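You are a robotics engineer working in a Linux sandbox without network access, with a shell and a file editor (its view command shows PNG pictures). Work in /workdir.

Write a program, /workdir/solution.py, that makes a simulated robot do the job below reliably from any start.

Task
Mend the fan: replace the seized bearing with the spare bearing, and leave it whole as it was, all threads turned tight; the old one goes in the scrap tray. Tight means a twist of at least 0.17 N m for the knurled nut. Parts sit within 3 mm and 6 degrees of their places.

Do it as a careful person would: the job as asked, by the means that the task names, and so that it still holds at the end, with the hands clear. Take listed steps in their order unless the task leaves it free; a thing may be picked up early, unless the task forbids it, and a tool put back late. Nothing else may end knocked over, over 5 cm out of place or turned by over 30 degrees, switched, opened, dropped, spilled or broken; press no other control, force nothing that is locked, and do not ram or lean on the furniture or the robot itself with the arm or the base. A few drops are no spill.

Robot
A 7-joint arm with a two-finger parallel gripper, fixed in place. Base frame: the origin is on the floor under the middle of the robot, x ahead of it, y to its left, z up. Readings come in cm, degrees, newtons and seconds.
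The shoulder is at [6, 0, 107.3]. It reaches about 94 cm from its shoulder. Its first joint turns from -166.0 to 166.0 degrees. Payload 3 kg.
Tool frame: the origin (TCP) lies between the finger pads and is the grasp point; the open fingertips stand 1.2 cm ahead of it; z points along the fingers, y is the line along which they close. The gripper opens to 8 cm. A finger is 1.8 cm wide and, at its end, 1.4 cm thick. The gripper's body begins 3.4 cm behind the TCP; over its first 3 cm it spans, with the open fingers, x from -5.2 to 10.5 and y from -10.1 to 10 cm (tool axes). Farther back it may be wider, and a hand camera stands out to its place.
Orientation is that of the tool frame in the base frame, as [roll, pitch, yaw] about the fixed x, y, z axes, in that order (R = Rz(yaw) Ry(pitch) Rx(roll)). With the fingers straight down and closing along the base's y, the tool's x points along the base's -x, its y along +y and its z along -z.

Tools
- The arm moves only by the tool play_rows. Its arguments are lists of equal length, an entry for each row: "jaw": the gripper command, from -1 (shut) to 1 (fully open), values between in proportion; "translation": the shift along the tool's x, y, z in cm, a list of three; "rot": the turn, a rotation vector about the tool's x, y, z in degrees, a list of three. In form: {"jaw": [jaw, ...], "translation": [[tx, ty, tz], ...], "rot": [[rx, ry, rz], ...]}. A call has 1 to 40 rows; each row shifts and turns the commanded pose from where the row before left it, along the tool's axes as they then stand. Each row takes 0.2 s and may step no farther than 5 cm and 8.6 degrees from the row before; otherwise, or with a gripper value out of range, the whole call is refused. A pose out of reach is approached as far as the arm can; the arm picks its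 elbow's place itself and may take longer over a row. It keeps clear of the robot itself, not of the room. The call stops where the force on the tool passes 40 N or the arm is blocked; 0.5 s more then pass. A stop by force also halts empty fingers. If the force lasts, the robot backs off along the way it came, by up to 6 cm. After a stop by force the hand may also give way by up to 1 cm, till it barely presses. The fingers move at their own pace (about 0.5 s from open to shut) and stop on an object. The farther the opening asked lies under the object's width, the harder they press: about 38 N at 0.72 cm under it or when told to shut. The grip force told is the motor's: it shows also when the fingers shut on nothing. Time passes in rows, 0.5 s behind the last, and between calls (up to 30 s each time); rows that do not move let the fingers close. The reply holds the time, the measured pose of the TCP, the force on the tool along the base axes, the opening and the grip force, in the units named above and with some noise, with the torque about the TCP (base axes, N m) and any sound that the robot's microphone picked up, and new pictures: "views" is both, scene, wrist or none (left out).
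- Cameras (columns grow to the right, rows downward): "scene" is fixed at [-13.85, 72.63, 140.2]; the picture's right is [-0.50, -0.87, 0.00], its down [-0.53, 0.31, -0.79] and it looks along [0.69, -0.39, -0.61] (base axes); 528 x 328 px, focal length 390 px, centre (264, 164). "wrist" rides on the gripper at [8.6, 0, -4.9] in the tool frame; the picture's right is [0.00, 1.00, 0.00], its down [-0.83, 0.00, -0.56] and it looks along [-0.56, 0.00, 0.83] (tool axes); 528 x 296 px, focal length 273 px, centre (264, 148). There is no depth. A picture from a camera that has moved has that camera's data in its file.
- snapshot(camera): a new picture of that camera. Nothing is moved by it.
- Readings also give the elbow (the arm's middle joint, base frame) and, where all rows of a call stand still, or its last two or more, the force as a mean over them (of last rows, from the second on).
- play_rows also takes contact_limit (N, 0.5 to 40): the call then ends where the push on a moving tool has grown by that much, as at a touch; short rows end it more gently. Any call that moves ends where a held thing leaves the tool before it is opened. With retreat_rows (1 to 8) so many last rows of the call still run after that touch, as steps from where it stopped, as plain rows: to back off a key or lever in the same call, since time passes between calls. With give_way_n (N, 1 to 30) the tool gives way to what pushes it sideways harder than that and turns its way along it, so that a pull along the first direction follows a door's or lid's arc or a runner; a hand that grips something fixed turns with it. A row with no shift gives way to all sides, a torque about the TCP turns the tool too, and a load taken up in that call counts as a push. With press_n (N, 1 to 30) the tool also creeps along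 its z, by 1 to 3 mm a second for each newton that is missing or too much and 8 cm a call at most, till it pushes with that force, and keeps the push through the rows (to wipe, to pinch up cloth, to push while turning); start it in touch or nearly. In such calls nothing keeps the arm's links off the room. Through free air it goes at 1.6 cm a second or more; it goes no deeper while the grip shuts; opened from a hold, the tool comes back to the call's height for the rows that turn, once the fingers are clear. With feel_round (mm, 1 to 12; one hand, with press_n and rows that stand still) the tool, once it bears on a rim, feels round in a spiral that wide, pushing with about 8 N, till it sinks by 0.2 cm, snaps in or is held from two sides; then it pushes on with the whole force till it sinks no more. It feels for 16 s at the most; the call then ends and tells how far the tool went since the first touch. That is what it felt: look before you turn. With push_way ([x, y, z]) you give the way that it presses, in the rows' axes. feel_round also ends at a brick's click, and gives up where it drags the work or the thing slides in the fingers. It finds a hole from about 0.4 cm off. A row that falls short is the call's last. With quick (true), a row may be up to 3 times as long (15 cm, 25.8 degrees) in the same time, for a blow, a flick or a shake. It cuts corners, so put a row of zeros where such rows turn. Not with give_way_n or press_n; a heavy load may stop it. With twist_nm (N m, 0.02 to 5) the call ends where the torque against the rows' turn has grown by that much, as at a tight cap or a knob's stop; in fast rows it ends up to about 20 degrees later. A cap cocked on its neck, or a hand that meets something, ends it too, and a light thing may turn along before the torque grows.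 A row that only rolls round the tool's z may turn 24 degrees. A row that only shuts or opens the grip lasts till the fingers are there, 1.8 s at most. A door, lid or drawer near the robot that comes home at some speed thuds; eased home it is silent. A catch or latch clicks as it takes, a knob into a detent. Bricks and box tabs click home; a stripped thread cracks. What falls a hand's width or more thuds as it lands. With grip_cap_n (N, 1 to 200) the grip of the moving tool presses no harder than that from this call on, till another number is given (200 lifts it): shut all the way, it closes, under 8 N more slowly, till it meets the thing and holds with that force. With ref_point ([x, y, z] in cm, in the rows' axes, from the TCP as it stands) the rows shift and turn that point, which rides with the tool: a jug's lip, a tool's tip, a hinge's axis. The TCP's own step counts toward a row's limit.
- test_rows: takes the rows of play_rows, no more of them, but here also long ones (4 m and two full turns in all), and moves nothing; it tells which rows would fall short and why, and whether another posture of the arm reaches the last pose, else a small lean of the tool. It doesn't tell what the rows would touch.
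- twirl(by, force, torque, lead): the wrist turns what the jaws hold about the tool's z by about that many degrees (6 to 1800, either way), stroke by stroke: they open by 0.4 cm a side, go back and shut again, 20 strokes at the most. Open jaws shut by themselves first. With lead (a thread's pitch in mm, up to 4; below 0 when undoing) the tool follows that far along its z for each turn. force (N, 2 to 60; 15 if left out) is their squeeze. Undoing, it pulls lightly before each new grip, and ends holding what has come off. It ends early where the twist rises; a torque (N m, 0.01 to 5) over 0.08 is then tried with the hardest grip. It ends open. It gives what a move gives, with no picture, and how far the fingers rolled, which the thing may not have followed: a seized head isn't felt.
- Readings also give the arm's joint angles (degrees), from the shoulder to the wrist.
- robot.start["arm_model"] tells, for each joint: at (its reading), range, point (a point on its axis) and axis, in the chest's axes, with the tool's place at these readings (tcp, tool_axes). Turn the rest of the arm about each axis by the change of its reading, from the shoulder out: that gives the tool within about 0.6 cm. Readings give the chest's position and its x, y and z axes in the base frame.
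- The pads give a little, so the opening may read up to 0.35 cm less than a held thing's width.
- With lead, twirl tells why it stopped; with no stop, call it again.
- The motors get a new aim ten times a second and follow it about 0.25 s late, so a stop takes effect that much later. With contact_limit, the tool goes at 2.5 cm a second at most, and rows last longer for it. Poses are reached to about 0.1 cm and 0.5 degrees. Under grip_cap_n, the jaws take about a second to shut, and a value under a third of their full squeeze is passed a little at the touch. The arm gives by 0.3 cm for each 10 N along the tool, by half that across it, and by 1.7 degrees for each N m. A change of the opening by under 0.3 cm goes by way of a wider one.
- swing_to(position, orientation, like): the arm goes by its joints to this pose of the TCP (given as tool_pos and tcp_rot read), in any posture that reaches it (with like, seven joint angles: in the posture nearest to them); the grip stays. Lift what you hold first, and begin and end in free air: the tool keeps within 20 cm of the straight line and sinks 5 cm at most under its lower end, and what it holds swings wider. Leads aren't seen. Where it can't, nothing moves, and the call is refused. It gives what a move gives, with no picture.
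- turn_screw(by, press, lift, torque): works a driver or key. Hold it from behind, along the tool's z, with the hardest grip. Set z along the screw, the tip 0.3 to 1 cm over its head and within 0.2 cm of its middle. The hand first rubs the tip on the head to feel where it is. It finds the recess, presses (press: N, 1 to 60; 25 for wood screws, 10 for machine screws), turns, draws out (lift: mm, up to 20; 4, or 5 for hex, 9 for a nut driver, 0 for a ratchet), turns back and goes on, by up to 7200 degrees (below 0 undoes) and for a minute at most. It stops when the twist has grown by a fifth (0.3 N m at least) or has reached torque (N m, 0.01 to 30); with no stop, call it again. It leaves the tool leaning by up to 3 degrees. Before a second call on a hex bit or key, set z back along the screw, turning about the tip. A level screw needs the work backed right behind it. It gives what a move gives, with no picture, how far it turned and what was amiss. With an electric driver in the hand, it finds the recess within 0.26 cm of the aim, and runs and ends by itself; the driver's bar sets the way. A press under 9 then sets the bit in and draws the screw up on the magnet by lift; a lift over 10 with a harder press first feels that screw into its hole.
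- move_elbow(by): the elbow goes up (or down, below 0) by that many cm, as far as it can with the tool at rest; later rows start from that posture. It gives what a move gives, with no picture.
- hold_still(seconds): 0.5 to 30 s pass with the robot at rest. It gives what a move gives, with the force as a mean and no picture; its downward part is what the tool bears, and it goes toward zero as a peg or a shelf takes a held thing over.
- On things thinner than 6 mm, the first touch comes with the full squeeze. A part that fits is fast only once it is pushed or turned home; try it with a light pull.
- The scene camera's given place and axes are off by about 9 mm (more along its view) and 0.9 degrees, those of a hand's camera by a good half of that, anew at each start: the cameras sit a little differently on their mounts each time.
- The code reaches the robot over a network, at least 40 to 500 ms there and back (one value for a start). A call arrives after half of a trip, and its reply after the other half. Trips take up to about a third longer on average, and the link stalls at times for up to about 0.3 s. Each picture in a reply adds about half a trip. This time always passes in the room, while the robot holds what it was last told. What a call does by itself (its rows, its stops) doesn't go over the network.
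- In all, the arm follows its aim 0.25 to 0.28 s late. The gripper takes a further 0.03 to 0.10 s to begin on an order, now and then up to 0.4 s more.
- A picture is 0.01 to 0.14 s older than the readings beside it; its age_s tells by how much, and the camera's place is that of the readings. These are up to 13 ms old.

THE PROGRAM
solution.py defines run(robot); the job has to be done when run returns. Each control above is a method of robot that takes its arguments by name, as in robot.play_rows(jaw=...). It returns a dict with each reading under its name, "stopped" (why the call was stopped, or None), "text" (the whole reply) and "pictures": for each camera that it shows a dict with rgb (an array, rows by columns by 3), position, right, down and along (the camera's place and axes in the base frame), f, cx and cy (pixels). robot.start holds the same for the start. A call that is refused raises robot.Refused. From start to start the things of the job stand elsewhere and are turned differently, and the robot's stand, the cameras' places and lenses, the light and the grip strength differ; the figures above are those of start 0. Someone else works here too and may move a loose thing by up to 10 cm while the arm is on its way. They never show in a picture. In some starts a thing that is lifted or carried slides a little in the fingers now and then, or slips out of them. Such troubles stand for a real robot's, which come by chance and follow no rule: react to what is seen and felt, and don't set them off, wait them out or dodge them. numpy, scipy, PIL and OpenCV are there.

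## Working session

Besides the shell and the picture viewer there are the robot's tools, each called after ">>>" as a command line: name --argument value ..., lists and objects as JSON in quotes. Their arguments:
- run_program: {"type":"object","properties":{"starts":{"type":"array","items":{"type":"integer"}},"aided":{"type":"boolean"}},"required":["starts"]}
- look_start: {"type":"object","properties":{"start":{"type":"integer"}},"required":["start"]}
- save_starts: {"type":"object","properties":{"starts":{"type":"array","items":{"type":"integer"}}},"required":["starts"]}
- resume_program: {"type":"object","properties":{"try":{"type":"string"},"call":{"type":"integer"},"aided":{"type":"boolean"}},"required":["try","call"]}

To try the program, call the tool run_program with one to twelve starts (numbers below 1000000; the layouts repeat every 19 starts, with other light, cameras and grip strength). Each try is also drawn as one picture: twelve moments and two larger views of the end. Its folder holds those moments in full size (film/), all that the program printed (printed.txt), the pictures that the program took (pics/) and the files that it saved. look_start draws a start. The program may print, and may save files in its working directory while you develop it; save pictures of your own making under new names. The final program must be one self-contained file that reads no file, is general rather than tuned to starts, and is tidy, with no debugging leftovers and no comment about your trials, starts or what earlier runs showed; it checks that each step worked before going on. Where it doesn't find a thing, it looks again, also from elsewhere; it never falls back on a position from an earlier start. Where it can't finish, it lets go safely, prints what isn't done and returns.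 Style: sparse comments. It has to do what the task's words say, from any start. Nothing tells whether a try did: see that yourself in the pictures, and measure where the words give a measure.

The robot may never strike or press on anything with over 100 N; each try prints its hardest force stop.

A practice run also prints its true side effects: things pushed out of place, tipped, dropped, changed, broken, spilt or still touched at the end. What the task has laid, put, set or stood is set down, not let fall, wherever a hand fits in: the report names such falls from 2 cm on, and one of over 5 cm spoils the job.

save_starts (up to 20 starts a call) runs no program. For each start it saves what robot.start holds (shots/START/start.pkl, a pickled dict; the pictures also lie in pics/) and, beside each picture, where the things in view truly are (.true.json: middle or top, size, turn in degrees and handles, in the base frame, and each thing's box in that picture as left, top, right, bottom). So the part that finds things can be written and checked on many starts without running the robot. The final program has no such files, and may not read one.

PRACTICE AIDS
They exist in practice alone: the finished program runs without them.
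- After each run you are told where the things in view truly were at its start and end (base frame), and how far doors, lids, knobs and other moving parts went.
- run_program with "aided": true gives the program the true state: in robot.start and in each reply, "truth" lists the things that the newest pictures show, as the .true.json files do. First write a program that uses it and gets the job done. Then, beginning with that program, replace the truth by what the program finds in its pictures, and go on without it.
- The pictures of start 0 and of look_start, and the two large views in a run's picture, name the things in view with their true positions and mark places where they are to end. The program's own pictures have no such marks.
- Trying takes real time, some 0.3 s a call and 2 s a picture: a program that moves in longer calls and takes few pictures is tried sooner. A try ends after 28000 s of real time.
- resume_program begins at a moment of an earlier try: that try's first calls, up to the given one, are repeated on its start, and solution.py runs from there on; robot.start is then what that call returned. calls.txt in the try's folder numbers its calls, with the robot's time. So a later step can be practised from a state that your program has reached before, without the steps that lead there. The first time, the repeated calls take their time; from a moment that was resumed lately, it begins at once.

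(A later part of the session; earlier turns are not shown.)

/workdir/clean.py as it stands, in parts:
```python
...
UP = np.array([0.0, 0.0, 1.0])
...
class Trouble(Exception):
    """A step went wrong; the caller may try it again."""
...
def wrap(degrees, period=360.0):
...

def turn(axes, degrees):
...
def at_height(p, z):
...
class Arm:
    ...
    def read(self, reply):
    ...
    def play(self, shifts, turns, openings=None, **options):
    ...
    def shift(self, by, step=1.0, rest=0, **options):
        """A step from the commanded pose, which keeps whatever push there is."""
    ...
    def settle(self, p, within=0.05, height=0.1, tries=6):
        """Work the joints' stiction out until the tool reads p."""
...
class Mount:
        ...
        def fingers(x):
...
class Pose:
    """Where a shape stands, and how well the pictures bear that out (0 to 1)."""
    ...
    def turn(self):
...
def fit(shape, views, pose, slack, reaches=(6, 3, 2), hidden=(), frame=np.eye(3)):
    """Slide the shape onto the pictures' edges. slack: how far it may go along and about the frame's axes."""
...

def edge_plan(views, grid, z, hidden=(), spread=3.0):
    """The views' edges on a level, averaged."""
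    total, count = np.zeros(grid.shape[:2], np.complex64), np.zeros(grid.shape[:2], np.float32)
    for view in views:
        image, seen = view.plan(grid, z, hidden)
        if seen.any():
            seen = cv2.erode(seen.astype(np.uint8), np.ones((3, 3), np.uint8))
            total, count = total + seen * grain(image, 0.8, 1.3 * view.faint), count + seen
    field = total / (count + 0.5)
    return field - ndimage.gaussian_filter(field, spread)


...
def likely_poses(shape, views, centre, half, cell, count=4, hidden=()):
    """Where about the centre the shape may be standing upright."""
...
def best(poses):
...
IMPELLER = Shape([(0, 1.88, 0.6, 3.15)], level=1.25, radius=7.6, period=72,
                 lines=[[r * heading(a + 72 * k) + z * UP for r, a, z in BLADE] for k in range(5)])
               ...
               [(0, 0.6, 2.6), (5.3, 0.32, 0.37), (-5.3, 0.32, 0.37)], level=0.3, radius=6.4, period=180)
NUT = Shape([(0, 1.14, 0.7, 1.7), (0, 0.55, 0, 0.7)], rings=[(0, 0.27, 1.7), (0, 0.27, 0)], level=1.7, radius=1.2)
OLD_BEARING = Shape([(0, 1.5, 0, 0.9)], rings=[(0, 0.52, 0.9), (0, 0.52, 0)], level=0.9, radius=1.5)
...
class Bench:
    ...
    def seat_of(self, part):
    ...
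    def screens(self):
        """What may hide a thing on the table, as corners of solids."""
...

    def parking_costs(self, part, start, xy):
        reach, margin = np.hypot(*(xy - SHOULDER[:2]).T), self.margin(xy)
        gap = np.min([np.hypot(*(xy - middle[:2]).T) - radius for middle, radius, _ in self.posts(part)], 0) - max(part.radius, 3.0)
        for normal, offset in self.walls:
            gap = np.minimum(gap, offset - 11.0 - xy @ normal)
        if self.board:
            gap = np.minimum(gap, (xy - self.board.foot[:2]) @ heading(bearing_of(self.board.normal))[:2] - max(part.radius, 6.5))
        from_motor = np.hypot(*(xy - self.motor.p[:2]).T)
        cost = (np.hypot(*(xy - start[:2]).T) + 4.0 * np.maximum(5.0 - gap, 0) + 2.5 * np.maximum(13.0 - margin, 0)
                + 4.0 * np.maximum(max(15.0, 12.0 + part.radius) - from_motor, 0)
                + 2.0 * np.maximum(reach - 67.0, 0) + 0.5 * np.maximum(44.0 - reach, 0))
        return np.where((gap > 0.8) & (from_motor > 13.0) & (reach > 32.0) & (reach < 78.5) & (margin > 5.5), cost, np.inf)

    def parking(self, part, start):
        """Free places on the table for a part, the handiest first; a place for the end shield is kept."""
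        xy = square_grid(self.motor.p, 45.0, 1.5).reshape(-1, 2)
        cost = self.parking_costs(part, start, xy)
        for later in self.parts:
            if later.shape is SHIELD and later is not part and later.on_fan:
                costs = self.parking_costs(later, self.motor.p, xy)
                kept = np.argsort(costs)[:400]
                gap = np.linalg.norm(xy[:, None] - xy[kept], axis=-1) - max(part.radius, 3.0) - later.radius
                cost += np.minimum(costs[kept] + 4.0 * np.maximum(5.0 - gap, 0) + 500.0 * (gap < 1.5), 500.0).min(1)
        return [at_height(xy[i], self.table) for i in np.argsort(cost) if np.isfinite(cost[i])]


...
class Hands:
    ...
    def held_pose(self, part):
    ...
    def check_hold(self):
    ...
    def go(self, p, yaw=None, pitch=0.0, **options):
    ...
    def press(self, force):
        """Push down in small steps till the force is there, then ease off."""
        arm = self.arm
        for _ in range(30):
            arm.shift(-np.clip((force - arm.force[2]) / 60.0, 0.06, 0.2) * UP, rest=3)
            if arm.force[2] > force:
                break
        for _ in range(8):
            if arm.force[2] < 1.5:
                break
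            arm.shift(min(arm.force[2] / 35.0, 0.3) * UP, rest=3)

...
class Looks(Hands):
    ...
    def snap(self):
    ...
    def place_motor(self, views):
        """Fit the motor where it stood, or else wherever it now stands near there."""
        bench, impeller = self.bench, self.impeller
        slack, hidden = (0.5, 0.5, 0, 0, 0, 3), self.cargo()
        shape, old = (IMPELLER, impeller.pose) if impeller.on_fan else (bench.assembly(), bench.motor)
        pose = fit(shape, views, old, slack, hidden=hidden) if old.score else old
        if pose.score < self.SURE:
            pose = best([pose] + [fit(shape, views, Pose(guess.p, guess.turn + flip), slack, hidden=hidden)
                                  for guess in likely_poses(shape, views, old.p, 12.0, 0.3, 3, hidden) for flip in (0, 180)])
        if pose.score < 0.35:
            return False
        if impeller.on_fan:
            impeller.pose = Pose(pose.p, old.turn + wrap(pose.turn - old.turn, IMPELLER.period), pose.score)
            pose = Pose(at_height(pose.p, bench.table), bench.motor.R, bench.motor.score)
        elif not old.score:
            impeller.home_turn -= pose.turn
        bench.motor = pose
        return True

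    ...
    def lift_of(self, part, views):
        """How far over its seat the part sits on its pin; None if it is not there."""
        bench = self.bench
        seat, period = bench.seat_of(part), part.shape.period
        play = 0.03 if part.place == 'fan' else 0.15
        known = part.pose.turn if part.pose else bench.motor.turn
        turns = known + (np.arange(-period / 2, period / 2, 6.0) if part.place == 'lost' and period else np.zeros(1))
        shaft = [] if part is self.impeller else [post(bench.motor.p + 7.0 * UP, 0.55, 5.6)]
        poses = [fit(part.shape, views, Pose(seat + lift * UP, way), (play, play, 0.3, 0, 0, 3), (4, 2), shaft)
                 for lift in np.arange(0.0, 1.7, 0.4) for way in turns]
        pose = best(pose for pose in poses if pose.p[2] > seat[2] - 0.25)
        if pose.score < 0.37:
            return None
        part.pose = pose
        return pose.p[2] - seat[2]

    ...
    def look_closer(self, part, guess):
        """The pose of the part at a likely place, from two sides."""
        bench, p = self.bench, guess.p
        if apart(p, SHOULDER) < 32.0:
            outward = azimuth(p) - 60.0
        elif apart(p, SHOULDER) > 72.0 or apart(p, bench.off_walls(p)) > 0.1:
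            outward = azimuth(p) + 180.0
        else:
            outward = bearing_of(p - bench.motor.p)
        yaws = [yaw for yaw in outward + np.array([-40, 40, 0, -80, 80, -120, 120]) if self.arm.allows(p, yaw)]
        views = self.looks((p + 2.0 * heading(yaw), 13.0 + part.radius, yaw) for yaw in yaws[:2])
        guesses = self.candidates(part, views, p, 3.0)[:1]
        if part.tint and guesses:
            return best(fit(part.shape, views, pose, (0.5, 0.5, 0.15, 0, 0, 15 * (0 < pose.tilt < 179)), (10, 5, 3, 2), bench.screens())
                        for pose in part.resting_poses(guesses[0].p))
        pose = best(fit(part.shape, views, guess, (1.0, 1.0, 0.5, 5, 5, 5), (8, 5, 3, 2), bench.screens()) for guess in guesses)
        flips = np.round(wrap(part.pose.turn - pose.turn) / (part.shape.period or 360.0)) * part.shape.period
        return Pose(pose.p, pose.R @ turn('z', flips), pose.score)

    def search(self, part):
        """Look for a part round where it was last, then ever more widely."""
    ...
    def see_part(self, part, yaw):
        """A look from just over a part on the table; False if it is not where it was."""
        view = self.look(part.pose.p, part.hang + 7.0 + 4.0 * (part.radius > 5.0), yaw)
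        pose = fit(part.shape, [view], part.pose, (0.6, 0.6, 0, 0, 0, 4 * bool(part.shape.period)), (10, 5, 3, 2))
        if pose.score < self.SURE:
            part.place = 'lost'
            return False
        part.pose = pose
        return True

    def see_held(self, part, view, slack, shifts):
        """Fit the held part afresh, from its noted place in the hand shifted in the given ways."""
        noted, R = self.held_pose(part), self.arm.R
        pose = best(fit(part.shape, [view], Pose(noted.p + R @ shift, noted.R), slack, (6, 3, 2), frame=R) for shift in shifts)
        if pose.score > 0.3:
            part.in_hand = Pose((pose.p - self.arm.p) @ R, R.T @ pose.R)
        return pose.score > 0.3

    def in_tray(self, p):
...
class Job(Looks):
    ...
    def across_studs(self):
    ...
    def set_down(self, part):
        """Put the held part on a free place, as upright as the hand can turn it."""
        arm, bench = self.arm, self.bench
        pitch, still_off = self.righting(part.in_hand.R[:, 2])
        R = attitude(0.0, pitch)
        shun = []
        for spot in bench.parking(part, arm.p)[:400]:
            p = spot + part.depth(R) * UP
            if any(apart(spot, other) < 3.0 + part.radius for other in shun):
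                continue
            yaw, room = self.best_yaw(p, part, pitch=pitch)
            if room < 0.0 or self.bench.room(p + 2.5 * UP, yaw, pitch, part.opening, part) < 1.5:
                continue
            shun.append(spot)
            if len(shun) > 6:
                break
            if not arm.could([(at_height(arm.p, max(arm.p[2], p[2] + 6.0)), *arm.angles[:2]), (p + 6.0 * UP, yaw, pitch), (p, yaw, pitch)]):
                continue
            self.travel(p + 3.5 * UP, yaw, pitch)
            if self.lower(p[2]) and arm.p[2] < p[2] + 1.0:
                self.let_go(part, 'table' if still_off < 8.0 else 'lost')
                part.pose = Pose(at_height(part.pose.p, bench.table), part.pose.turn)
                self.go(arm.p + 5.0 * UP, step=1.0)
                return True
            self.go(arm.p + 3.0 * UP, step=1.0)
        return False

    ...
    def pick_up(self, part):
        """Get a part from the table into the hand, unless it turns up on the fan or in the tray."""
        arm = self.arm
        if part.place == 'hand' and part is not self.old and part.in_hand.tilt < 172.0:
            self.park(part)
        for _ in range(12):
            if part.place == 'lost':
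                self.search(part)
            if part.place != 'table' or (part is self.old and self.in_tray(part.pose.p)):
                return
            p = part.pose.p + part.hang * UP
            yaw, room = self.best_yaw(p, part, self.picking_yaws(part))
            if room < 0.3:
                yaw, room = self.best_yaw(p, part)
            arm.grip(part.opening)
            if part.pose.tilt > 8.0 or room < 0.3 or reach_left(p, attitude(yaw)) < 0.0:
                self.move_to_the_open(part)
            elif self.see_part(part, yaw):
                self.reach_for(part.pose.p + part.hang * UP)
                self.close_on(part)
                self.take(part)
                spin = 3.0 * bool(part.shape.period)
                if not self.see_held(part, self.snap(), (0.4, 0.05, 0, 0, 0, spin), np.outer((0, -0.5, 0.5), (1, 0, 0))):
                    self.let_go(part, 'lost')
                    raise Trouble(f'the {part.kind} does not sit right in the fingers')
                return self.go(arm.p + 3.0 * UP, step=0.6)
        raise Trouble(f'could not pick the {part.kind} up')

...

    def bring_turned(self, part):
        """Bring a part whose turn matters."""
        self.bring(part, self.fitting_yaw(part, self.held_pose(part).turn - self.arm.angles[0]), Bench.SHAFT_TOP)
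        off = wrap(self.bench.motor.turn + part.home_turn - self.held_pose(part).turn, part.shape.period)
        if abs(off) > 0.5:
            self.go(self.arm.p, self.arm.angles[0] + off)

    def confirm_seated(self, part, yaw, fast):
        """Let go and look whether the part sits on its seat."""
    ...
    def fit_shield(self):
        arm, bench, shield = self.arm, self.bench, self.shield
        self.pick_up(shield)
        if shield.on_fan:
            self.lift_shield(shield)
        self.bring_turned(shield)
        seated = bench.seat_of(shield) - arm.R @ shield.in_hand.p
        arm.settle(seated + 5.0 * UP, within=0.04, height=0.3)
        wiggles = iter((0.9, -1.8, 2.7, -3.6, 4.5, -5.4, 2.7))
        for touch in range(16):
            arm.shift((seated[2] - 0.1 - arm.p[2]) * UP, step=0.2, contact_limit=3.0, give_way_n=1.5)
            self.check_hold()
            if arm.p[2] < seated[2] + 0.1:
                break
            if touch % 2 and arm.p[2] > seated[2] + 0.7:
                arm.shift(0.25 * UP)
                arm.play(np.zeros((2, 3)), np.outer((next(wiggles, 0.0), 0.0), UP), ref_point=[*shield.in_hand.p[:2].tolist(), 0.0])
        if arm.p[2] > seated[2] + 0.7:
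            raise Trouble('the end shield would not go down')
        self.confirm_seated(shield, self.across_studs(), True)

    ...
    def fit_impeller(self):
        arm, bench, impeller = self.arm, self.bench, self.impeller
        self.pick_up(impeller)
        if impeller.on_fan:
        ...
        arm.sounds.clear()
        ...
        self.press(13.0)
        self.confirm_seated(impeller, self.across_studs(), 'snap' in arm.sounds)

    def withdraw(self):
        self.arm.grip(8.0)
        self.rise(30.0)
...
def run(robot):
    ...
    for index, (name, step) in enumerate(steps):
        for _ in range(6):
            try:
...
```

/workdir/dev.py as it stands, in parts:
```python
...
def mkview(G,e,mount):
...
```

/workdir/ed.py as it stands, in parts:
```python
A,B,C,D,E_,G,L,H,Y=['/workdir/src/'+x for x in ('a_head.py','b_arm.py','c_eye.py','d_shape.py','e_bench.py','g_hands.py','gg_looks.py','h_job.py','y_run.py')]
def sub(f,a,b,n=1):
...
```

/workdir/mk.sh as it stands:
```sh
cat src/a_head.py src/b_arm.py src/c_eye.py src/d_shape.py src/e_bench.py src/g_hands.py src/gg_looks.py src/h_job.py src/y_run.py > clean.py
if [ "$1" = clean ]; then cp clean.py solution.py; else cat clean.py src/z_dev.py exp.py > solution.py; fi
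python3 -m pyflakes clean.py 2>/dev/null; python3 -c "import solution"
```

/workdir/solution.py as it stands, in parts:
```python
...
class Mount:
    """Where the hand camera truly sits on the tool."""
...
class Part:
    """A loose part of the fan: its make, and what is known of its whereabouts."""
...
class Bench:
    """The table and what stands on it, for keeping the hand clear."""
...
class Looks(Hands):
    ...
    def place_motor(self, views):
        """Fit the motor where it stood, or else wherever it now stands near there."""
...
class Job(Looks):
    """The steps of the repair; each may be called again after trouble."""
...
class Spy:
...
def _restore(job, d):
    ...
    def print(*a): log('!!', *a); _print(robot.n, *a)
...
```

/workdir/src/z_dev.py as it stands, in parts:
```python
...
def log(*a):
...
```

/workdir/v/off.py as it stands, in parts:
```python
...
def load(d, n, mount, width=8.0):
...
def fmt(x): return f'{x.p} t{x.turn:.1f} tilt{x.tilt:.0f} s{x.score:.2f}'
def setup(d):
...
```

View /workdir/v/pics.png

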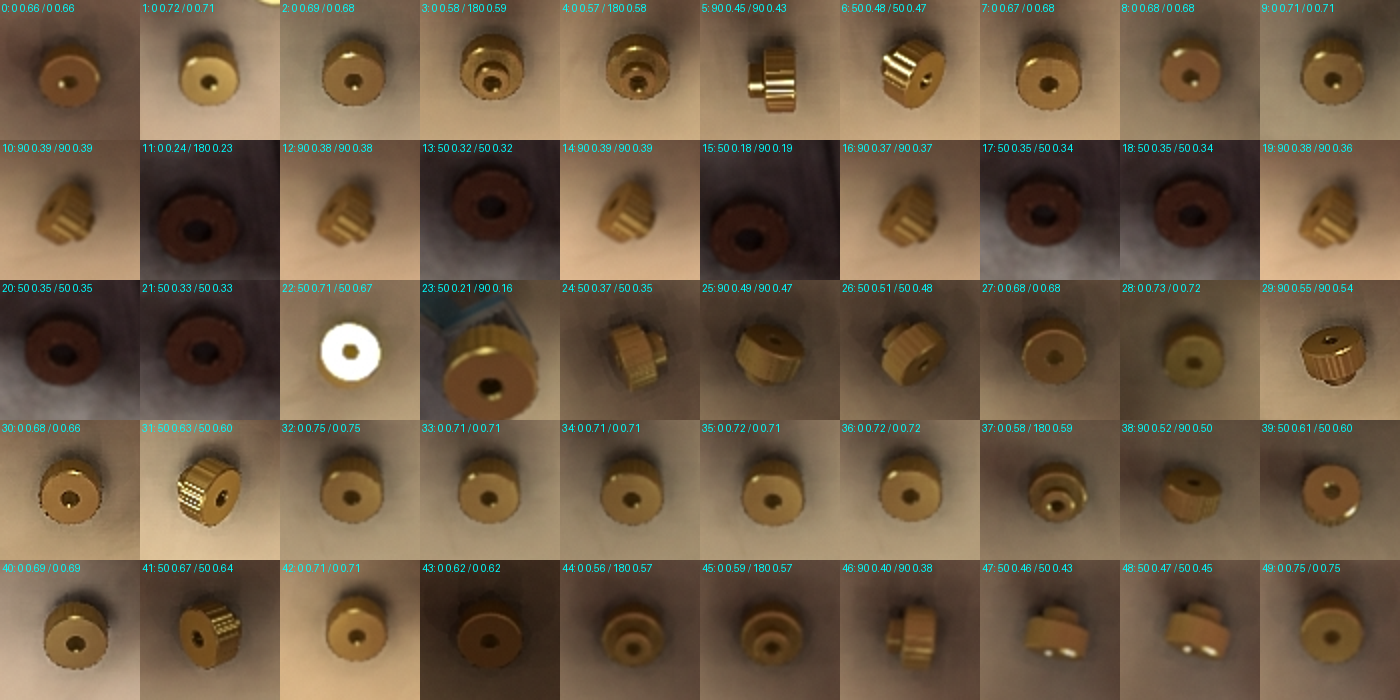

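```bash
cd /workdir && cat ed.py && cat > /tmp/e.py <<'EOF'
from ed import *
sub(D, '''def edge_plan(''', '''def fit_turning(shape, views, pose, swing, *options, **more):
    """The best of fits begun at turns up to swing either side of the pose's."""
    count = int(min(swing, shape.period / 2) / 4.0)
    return best(fit(shape, views, Pose(pose.p, pose.R @ turn('z', 4.0 * k)), *options, **more) for k in range(-count, count + 1))


def edge_plan(''')
sub(E_, '(0, 0.55, 0, 0.7)], rings', '(0, 0.6, 0, 0.7)], rings') if '(0, 0.55, 0, 0.7)], rings' in open(E_).read() else sub(D, '(0, 0.55, 0, 0.7)], rings', '(0, 0.6, 0, 0.7)], rings')
sub(E_, 'def parking_costs(self, part, start, xy):', 'def parking_costs(self, part, start, xy, space=5.0):')
sub(E_, '+ 4.0 * np.maximum(5.0 - gap, 0) + 2.5 *', '+ 4.0 * np.maximum(space - gap, 0) + 2.5 *')
sub(E_, 'def parking(self, part, start):', 'def parking(self, part, start, space):')
sub(E_, 'cost = self.parking_costs(part, start, xy)', 'cost = self.parking_costs(part, start, xy, space)')
sub(H, 'bench.parking(part, arm.p)[:400]', 'bench.parking(part, arm.p, 5.0 if still_off < 8.0 else 12.0)[:400]')

sub(L, '''        pose = fit(shape, views, old, slack, hidden=hidden) if old.score else old
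        if pose.score < self.SURE:
            pose = best([pose] + [fit(shape, views, Pose(guess.p, guess.turn + flip), slack, hidden=hidden)
                                  for guess in likely_poses(shape, views, old.p, 12.0, 0.3, 3, hidden) for flip in (0, 180)])
        if pose.score < 0.35:
            return False
        if impeller.on_fan:
            impeller.pose = Pose(pose.p, old.turn + wrap(pose.turn - old.turn, IMPELLER.period), pose.score)
            pose = Pose(at_height(pose.p, bench.table), bench.motor.R, bench.motor.score)
        elif not old.score:
            impeller.home_turn -= pose.turn
''', '''        pose = fit_turning(shape, views, old, 8.0, slack, hidden=hidden) if old.score else old
        if pose.score < self.SURE:
            guesses = [old] + likely_poses(shape, views, old.p, 12.0, 0.3, 3, hidden)
            middle = best(fit(shape, views, guess, slack, hidden=hidden) for guess in guesses).p
            pose = best([pose, fit_turning(shape, views, Pose(middle, old.R), 180.0, slack, hidden=hidden)])
        if pose.score < 0.35:
            return False
        if impeller.on_fan:
            impeller.pose, pose = pose, Pose(at_height(pose.p, bench.table), bench.motor.R, bench.motor.score)
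        elif not old.score:
            pose = best([pose, fit(shape, views, Pose(pose.p, pose.turn + 180.0), slack, hidden=hidden)])
            impeller.home_turn -= pose.turn
''')
sub(L, '''        seat, period = bench.seat_of(part), part.shape.period
''', '''        seat, swing = bench.seat_of(part), 180.0 * (part.place == 'lost')
''')
sub(L, '''        turns = known + (np.arange(-period / 2, period / 2, 6.0) if part.place == 'lost' and period else np.zeros(1))
''', '')
sub(L, '''        poses = [fit(part.shape, views, Pose(seat + lift * UP, way), (play, play, 0.3, 0, 0, 3), (4, 2), shaft)
                 for lift in np.arange(0.0, 1.7, 0.4) for way in turns]
''', '''        poses = [fit_turning(part.shape, views, Pose(seat + lift * UP, known), swing, (play, play, 0.3, 0, 0, 3), (4, 2), shaft)
                 for lift in np.arange(0.0, 1.7, 0.4)]
''')
sub(L, '(0.5, 0.5, 0.15, 0, 0, 15 * (0 < pose.tilt < 179))', '(0.5, 0.5, 0.03, 0, 0, 15 * (0 < pose.tilt < 179))')
sub(L, '''        pose = best(fit(part.shape, views, guess, (1.0, 1.0, 0.5, 5, 5, 5), (8, 5, 3, 2), bench.screens()) for guess in guesses)
        flips = np.round(wrap(part.pose.turn - pose.turn) / (part.shape.period or 360.0)) * part.shape.period
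        return Pose(pose.p, pose.R @ turn('z', flips), pose.score)
''', '''        return best(fit_turning(part.shape, views, Pose(guess.p, part.pose.turn), 180.0, (1.0, 1.0, 0.5, 5, 5, 5), (8, 5, 3, 2),
                                bench.screens()) for guess in guesses)
''')
sub(L, "pose = fit(part.shape, [view], part.pose, (0.6,", "pose = fit_turning(part.shape, [view], part.pose, 180.0, (0.6,")
sub(L, '''        pose = best(fit(part.shape, [view], Pose(noted.p + R @ shift, noted.R), slack, (6, 3, 2), frame=R) for shift in shifts)
        if pose.score > 0.3:
            part.in_hand = Pose((pose.p - self.arm.p) @ R, R.T @ pose.R)
        return pose.score > 0.3
''', '''        slack = (*slack, 0, 0, 3.0 * bool(part.shape.period))
        pose = best(fit_turning(part.shape, [view], Pose(noted.p + R @ shift, noted.R), 12.0, slack, frame=R) for shift in shifts)
        if pose.score > 0.3:
            part.in_hand = Pose((pose.p - self.arm.p) @ R, R.T @ pose.R)
        return pose.score > 0.3

    def see_slide(self, part, view):
        """Note how far the held part has slid and turned in the fingers."""
        if not self.see_held(part, view, (0.03, 0.03, 0.4), np.outer((0, 0.4, 0.8), UP)):
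            raise Trouble(f'the {part.kind} has shifted in the fingers')
''')
sub(H, '''                spin = 3.0 * bool(part.shape.period)
                if not self.see_held(part, self.snap(), (0.4, 0.05, 0, 0, 0, spin), ''', '''                if not self.see_held(part, self.snap(), (0.4, 0.05, 0), ''')
sub(H, '''        spin = 3.0 * bool(part.shape.period)
        if not self.see_held(part, view, (0.03, 0.03, 0.4, 0, 0, spin), np.outer((0, 0.4, 0.8), UP)):
            raise Trouble(f'the {part.kind} has shifted in the fingers')
''', '''        self.see_slide(part, view)
''')
sub(H, '''    def bring_turned(self, part):''', '''    def misturn(self, part):
        """The turn that would bring a part back to how it sat on the fan."""
        pose = self.held_pose(part) if part.place == 'hand' else part.pose
        return wrap(self.bench.motor.turn + part.home_turn - pose.turn, part.shape.period)

    def bring_turned(self, part):''')
sub(H, '''        off = wrap(self.bench.motor.turn + part.home_turn - self.held_pose(part).turn, part.shape.period)
        if abs(off) > 0.5:
            self.go(self.arm.p, self.arm.angles[0] + off)
''', '''        if abs(self.misturn(part)) > 0.5:
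            self.go(self.arm.p, self.arm.angles[0] + self.misturn(part))
''')
sub(H, '''        seated = bench.seat_of(shield) - arm.R @ shield.in_hand.p
        arm.settle(seated + 5.0 * UP, within=0.04, height=0.3)
        wiggles = iter((0.9, -1.8, 2.7, -3.6, 4.5, -5.4, 2.7))
        for touch in range(16):
            arm.shift((seated[2] - 0.1 - arm.p[2]) * UP, step=0.2, contact_limit=3.0, give_way_n=1.5)
            self.check_hold()
            if arm.p[2] < seated[2] + 0.1:
                break
            if touch % 2 and arm.p[2] > seated[2] + 0.7:
                arm.shift(0.25 * UP)
                arm.play(np.zeros((2, 3)), np.outer((next(wiggles, 0.0), 0.0), UP), ref_point=[*shield.in_hand.p[:2].tolist(), 0.0])
        if arm.p[2] > seated[2] + 0.7:
            raise Trouble('the end shield would not go down')
''', '''        seat = bench.seat_of(shield)
        arm.settle(seat - arm.R @ shield.in_hand.p + 5.0 * UP, within=0.04, height=0.3)
        wiggles = iter((0.0, 0.9, -0.9, 1.8, -1.8, 2.7, -2.7, 0.0))
        for touch in range(16):
            arm.shift((seat[2] - 0.1 - self.held_pose(shield).p[2]) * UP, step=0.2, contact_limit=3.0, give_way_n=1.5)
            self.check_hold()
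            proud = self.held_pose(shield).p[2] - seat[2]
            if proud < 0.1:
                break
            if touch % 2:
                arm.shift(0.25 * UP * (proud > 0.7))
                self.see_slide(shield, self.snap())
                spin = np.clip(next(wiggles) - self.misturn(shield), -8.0, 8.0) * (proud > 0.7)
                arm.play(np.zeros((2, 3)), np.outer((spin, 0.0), UP), ref_point=[*shield.in_hand.p[:2].tolist(), 0.0])
        if proud > 0.7:
            raise Trouble('the end shield would not go down')
''')
sub(H, '''        self.confirm_seated(impeller, self.across_studs(), 'snap' in arm.sounds)
''', '''        self.confirm_seated(impeller, self.across_studs(), 'snap' in arm.sounds)
        if abs(self.misturn(impeller)) > 4.5:
            raise Trouble(f'the impeller sits {abs(self.misturn(impeller)):.0f} degrees from how it was')
''')
sub(Y, 'for _ in range(6):', 'for _ in range(8):')
EOF
python3 - < /tmp/e.py && sh mk.sh && diff old/clean_039.py clean.py | grep -c '^[<>]'
```

```text
A,B,C,D,E_,G,L,H,Y=['/workdir/src/'+x for x in ('a_head.py','b_arm.py','c_eye.py','d_shape.py','e_bench.py','g_hands.py','gg_looks.py','h_job.py','y_run.py')]
def sub(f,a,b,n=1):
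    s=open(f).read(); assert s.count(a)>=1,(f,a); assert n!=1 or s.count(a)==1,(f,a,s.count(a)); open(f,'w').write(s.replace(a,b))
def cut(f,a,b,new):
    s=open(f).read(); i=s.index(a); j=s.index(b,i); open(f,'w').write(s[:i]+new+s[j:])
95
```

```bash
cd /workdir && cat > /tmp/e.py <<'EOF'
from ed import *
sub(H, '''            if touch % 2:
                arm.shift(0.25 * UP * (proud > 0.7))
                self.see_slide(shield, self.snap())
                spin = np.clip(next(wiggles) - self.misturn(shield), -8.0, 8.0) * (proud > 0.7)
''', '''            if touch % 2 and proud > 0.7:
                arm.shift(0.25 * UP)
                self.see_slide(shield, self.snap())
                spin = np.clip(next(wiggles) - self.misturn(shield), -8.0, 8.0)
''')
EOF
python3 - < /tmp/e.py && sh mk.sh && cat > /tmp/a.py <<'EOF'
import sys,glob,pickle,time; sys.path.insert(0,'/workdir/v'); sys.path.insert(0,'/workdir')
from off import *
import solution as S, dev
from multiprocessing import Pool
def blank():
    job=S.Job.__new__(S.Job); job.mount=S.Mount()
    job.impeller,job.shield,job.old,job.spare=S.Part('impeller'),S.Part('end shield'),S.Part('seized bearing'),S.Part('spare bearing')
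    job.nuts=[S.Part('nut',1),S.Part('nut',-1)]
    job.bench=S.Bench([job.impeller,job.shield,*job.nuts,job.old,job.spare]); return job
S.log=lambda *a:None
def one(f):
    m=pickle.load(open(f,'rb'))
    idx=[i for i,e in enumerate(m) if e['state'] and e['state']['motor'] and e['state']['motor'][2]==0 and 'motor_views' in e['tag'] and e['state']['parts'][0]['place']=='table']
    if len(idx)<2: return f,None
    job=blank(); S._restore(job,m[idx[1]]['state']); vs=[]
    for i in idx[:2]:
        m[i]['rgb']=cv2.imdecode(m[i]['png'],1); vs.append(dev.mkview(vars(S),m[i],job.mount))
    t=time.time(); ok=job.place_motor(vs)
    later=S.Pose(*m[idx[1]+1]['state']['motor'])
    return f.split('/')[-2],ok,round(S.wrap(job.bench.motor.turn-later.turn),1),round(job.bench.motor.score,2),round(later.score,2),round(S.wrap(job.impeller.home_turn,72),1),round(time.time()-t)
with Pool(2) as P:
    for r in P.map(one,sorted(glob.glob('/workdir/runs/03[4-7]*/meta.pkl'))): print(*r,end=' | ')
d='039_start157'; m,_=setup(d)
job=blank(); job.impeller.place='table'; job.spare.place='table'; job.bench.table=73.96; job.bench.motor=S.Pose([30.74,37.05,73.96]); job.impeller.home_turn=18.5
print(job.place_motor([load(d,n,m,6.0) for n in (43,45)]),fmt(job.bench.motor),job.impeller.home_turn)
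EOF
OMP_NUM_THREADS=1 python3 /tmp/a.py
```

```text
034_start100 True -0.0 0.55 0.55 -0.2 5 | /workdir/runs/034_start102/meta.pkl None | 034_start103 True -0.0 0.55 0.55 -0.3 4 | 034_start104 True 0.0 0.56 0.55 -0.3 4 | 034_start105 True -0.0 0.57 0.56 -0.1 4 | 034_start106 True 0.1 0.53 0.53 -0.2 4 | 034_start107 True 0.0 0.54 0.54 -0.3 4 | 034_start108 True -0.0 0.53 0.53 -0.0 4 | 034_start109 True 0.0 0.52 0.52 0.1 4 | 034_start110 True 0.0 0.54 0.54 -0.2 4 | 034_start111 True -0.0 0.53 0.53 -0.1 4 | 034_start94 True 0.0 0.56 0.56 -0.3 4 | 036_start102 True 0.0 0.55 0.55 -0.2 4 | 036_start112 True -0.0 0.58 0.58 -0.1 4 | 036_start113 True -0.0 0.56 0.56 -0.3 4 | 036_start114 True -0.0 0.56 0.55 0.0 4 | 036_start115 True 0.0 0.53 0.53 -0.2 5 | 036_start116 True -0.0 0.52 0.52 -0.1 4 | 036_start117 True -0.0 0.57 0.57 -0.1 5 | 036_start118 True -0.0 0.57 0.57 0.0 4 | 036_start119 True -0.0 0.57 0.57 -0.1 4 | 036_start120 True -0.1 0.54 0.54 -0.2 5 | 036_start121 True -0.0 0.54 0.53 -0.1 4 | 036_start94 True 0.0 0.56 0.56 -0.3 4 | 037_start122 True -0.0 0.5 0.5 -0.2 4 | 037_start123 True -0.0 0.49 0.49 -0.3 4 | 037_start124 True -0.0 0.55 0.55 -0.1 4 | 037_start125 True -0.0 0.55 0.55 -0.4 4 | 037_start126 True 0.0 0.47 0.47 -0.0 4 | 037_start127 True -0.0 0.54 0.54 -0.1 4 | 037_start128 True -0.0 0.55 0.55 -0.1 4 | 037_start129 True -0.0 0.53 0.53 -0.2 4 | 037_start130 True 0.0 0.51 0.51 -0.1 4 | 037_start131 True 0.0 0.57 0.57 -0.2 4 | 037_start132 True -0.0 0.55 0.56 -0.1 4 | 037_start133 True 0.0 0.55 0.55 0.0 4 | True [30.74 37.06 73.96] t18.4 tilt0 s0.55 0.05831773547206964
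```

```bash
cd /workdir && cat runs/03[0-9]_*/printed.txt runs/040_*/printed.txt | sed -E 's/^[0-9]+ //; s/[0-9.]+ cm/X cm/; s/(first|second) nut/nut/' | cut -c1-110 | sort | uniq -c | sort -rn | head -40; ls -d runs/03[0-9]_* runs/040_* | wc -l
```

```text
     99 The fan is mended and the seized bearing lies in the scrap tray.
     12 Trying to take off the end shield: found no place to set the end shield down.
     11 Trying to screw on the nut: the nut slipped out of the fingers.
      8 Trying to screw on the nut: the fingers closed to X cm, not on the nut.
      7 Trying to take off the nut: the nut slipped out of the fingers.
      6 Trying to take off the impeller: found no place to set the impeller down.
      6 Trying to find the fan, the spare bearing and the tray: the arm did not get there (out of reach).
      5 Trying to screw on the nut: the nut is not to be found.
      5 Trying to screw on the nut: the hand cannot get at the nut.
      5 Trying to screw on the nut: the arm did not get there (out of reach).
      5 Trying to fit the spare bearing: the hand cannot get at the spare bearing.
      5 Trying to fit the impeller: the impeller slipped out of the fingers.
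      5 Trying to fit the end shield: the fingers closed to X cm, not on the end shield.
      5 Trying to fit the end shield: the end shield is not to be found.
      3 Trying to screw on the nut: the nut does not get tight.
      3 Trying to fit the spare bearing: the spare bearing slipped out of the fingers.
      3 Trying to fit the spare bearing: the fingers closed to X cm, not on the spare bearing.
      3 Trying to fit the end shield: the end shield would not go down.
      3 Trying to fit the end shield: the end shield slipped out of the fingers.
      2 Trying to take off the impeller: the impeller slipped out of the fingers.
      2 Trying to screw on the nut: the nut is not between the fingers.
      2 Trying to fit the impeller: the fingers closed to X cm, not on the impeller.
      2 Not done: take off the end shield; put the seized bearing in the scrap tray; fit the spare bearing; fit the en
      2 Not done: screw on the nut; fit the impeller; clear the hand.
      1 Trying to take off the nut: the nut would not come off.
      1 Trying to take off the end shield: the end shield slipped out of the fingers.
      1 Trying to screw on the nut: the nut is not on the fan.
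      1 Trying to screw on the nut: the nut does not sit right in the fingers.
      1 Trying to screw on the nut: row 1 steps farther than a row can; nothing moved.
      1 Trying to screw on the nut: found no place to set the nut down.
      1 Trying to fit the spare bearing: the fingers met something on the way down.
      1 Trying to fit the spare bearing: the arm did not get there (stopped in row 16: the force on the tool passed it
      1 Trying to fit the impeller: the fingers met something on the way down.
      1 Not done: take off the impeller; take off the nut; take off the second nut; take off the end shield; put the s
      1 Not done: screw on the nut; screw on the second nut; fit the impeller; clear the hand.
      1 Not done: fit the spare bearing; fit the end shield; screw on the nut; screw on the second nut; fit the impell
      1 Not done: fit the end shield; screw on the nut; screw on the second nut; fit the impeller; clear the hand.
      1 Not done: find the fan, the spare bearing and the tray; take off the impeller; take off the nut; take off the 
109
```

```bash
cd /workdir && cat > /tmp/a.py <<'EOF'
import glob,re,numpy as np
for f in sorted(glob.glob('runs/0[2-4]*/log.txt')):
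    if f<'runs/024': continue
    L=open(f).read().split('\n')
    motor=None
    for i,l in enumerate(L):
        m=re.match(r'\* (?:place_motor True|bring) \[\s*([-\d.]+)\s+([-\d.]+)',l)
        if m: motor=np.array([float(m.group(1)),float(m.group(2))])
        if l.startswith('!!') and 'slipped' in l:
            j=i
            while not re.match(r'\d+ \d+',L[j]): j-=1
            p=np.array(eval(re.search(r'p: (\[[^\]]*\])',L[j]).group(1))); t=float(re.search(r't: ([\d.]+)',L[j]).group(1))
            k=j
            while k>0 and not L[k].startswith('> close_on'): k-=1
            t0=float(re.search(r't: ([\d.]+)',L[k+1]).group(1))
            tag=next(x for x in L[j::-1] if x.startswith('>'))
            res=next((x for x in L[i:] if x.startswith('* search')),'')
            print(f.split('/')[1],re.search(r': the (.*) slipped',l).group(1),f'dt {t-t0:.0f} h {p[2]-74:.0f} d {np.hypot(*(p[:2]-motor)) if motor is not None else -1:.0f}',tag[2:40],'|',re.sub(r'.*\| ','',res)[:62])
EOF
python3 /tmp/a.py
```

```text
027_start58 nut dt 146 h 12 d 15 park<take_off | nut/table [14.43 44.48 74.55] t-38.7 tilt50 s0.60 16s
030_start59 end shield dt 4 h 6 d 25 pick_up<fit_shield | end shield/table [12.65 48.57 73.93] t2.7 tilt0 s0.71 20s
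030_start60 spare bearing dt 5 h 15 d 33 rise<bring<fit_spare | spare bearing/table [63.83 27.76 73.94] t0.0 tilt0 s0.67 16s
030_start61 end shield dt 14 h 6 d 41 lower<park<take_off | end shield/table [70.04 43.26 74.02] t-45.0 tilt1 s0.65 17s
030_start62 nut dt 4 h 5 d 36 pick_up<fit_nut | nut/table [66.84 38.07 73.96] t0.0 tilt0 s0.66 18s
030_start65 impeller dt 3 h 6 d 21 pick_up<fit_impeller | impeller/table [46.47 47.19 73.95] t54.3 tilt0 s0.83 17s
030_start65 impeller dt 3 h 6 d 21 pick_up<fit_impeller | impeller/table [46.42 47.13 73.97] t53.7 tilt0 s0.83 17s
030_start66 nut dt 138 h 11 d 5 pull_off<undo_nut<take_off | nut/loose [34.92 47.84 81.04] t0.0 tilt0 s0.72 8s
030_start66 nut dt 4 h 5 d 16 pick_up<fit_nut | nut/table [23.73 49.74 74.04] t0.0 tilt0 s0.69 19s
030_start67 nut dt 5 h 12 d 15 rise<bring<fit_nut | nut/table [18.78 45.21 73.47] t0.0 tilt0 s0.60 19s
030_start67 nut dt 5 h 12 d 14 rise<bring<fit_nut | nut/table [24.55 42.05 75.74] t180.0 tilt180 s0.55 17s
031_start74 nut dt 145 h 12 d 5 park<take_off | nut/loose [26.47 54.2  81.02] t-0.1 tilt0 s0.75 6s
031_start74 end shield dt 4 h 6 d 39 pick_up<fit_shield | end shield/table [55.29 21.52 74.05] t-56.3 tilt0 s0.69 21s
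031_start79 nut dt 128 h 11 d 5 pull_off<undo_nut<take_off | nut/loose [42.41 56.33 81.02] t0.0 tilt0 s0.66 
031_start79 nut dt 5 h 12 d 14 bring<fit_nut | 
031_start80 nut dt 4 h 13 d 15 rise<bring<fit_nut | nut/table [34.   40.51 74.53] t-138.6 tilt50 s0.72 20s
032_start75 nut dt 5 h 12 d 15 rise<bring<fit_nut | nut/table [ 45.33 -31.45  74.25] t-84.8 tilt50 s0.37 24s
032_start82 spare bearing dt 3 h 4 d 19 pick_up<fit_spare | spare bearing/table [45.4  60.23 73.97] t0.0 tilt0 s0.74 18s
032_start83 nut dt 3 h 5 d 15 pick_up<fit_nut | nut/table [12.5  63.09 73.97] t0.0 tilt0 s0.73 14s
032_start83 impeller dt 7 h 18 d 20 bring<bring_turned<fit_impeller | impeller/table [52.67 48.58 73.97] t-0.3 tilt0 s0.75 11s
032_start84 impeller dt 9 h 17 d 32 park<take_off<remove_impeller | impeller/table [52.34 43.22 74.  ] t45.5 tilt0 s0.83 18s
032_start84 nut dt 135 h 13 d 16 park<take_off | nut/table [12.39 42.74 75.25] t-106.9 tilt90 s0.55 18s
033_start101 nut dt 4 h 12 d 15 rise<bring<fit_nut | nut/table [15.68 56.23 74.51] t98.5 tilt50 s0.62 13s
033_start97 impeller dt 6 h 17 d 21 rise<bring<bring_turned | impeller/table [57.63 52.9  73.93] t-0.7 tilt0 s0.70 13s
036_start112 impeller dt 73 h 8 d 25 set_down<park<take_off | impeller/table [53.86 29.03 74.04] t34.5 tilt0 s0.79 17s
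036_start112 nut dt 5 h 16 d 18 rise<bring<fit_nut | nut/table [49.99 41.94 75.72] t180.0 tilt180 s0.58 17s
036_start112 impeller dt 5 h 17 d 33 rise<bring<bring_turned | impeller/table [53.47 28.36 74.02] t33.0 tilt0 s0.80 11s
036_start115 end shield dt 5 h 17 d 18 rise<bring<bring_turned | end shield/table [10.91 40.51 74.  ] t3.4 tilt0 s0.69 21s
037_start124 nut dt 4 h 6 d 16 rise<bring<fit_nut | nut/table [37.78 40.83 74.49] t-11.2 tilt50 s0.66 16s
037_start132 nut dt 153 h 3 d 15 lower<set_down<park | nut/table [39.35 -4.13 74.04] t0.0 tilt0 s0.71 17s
```

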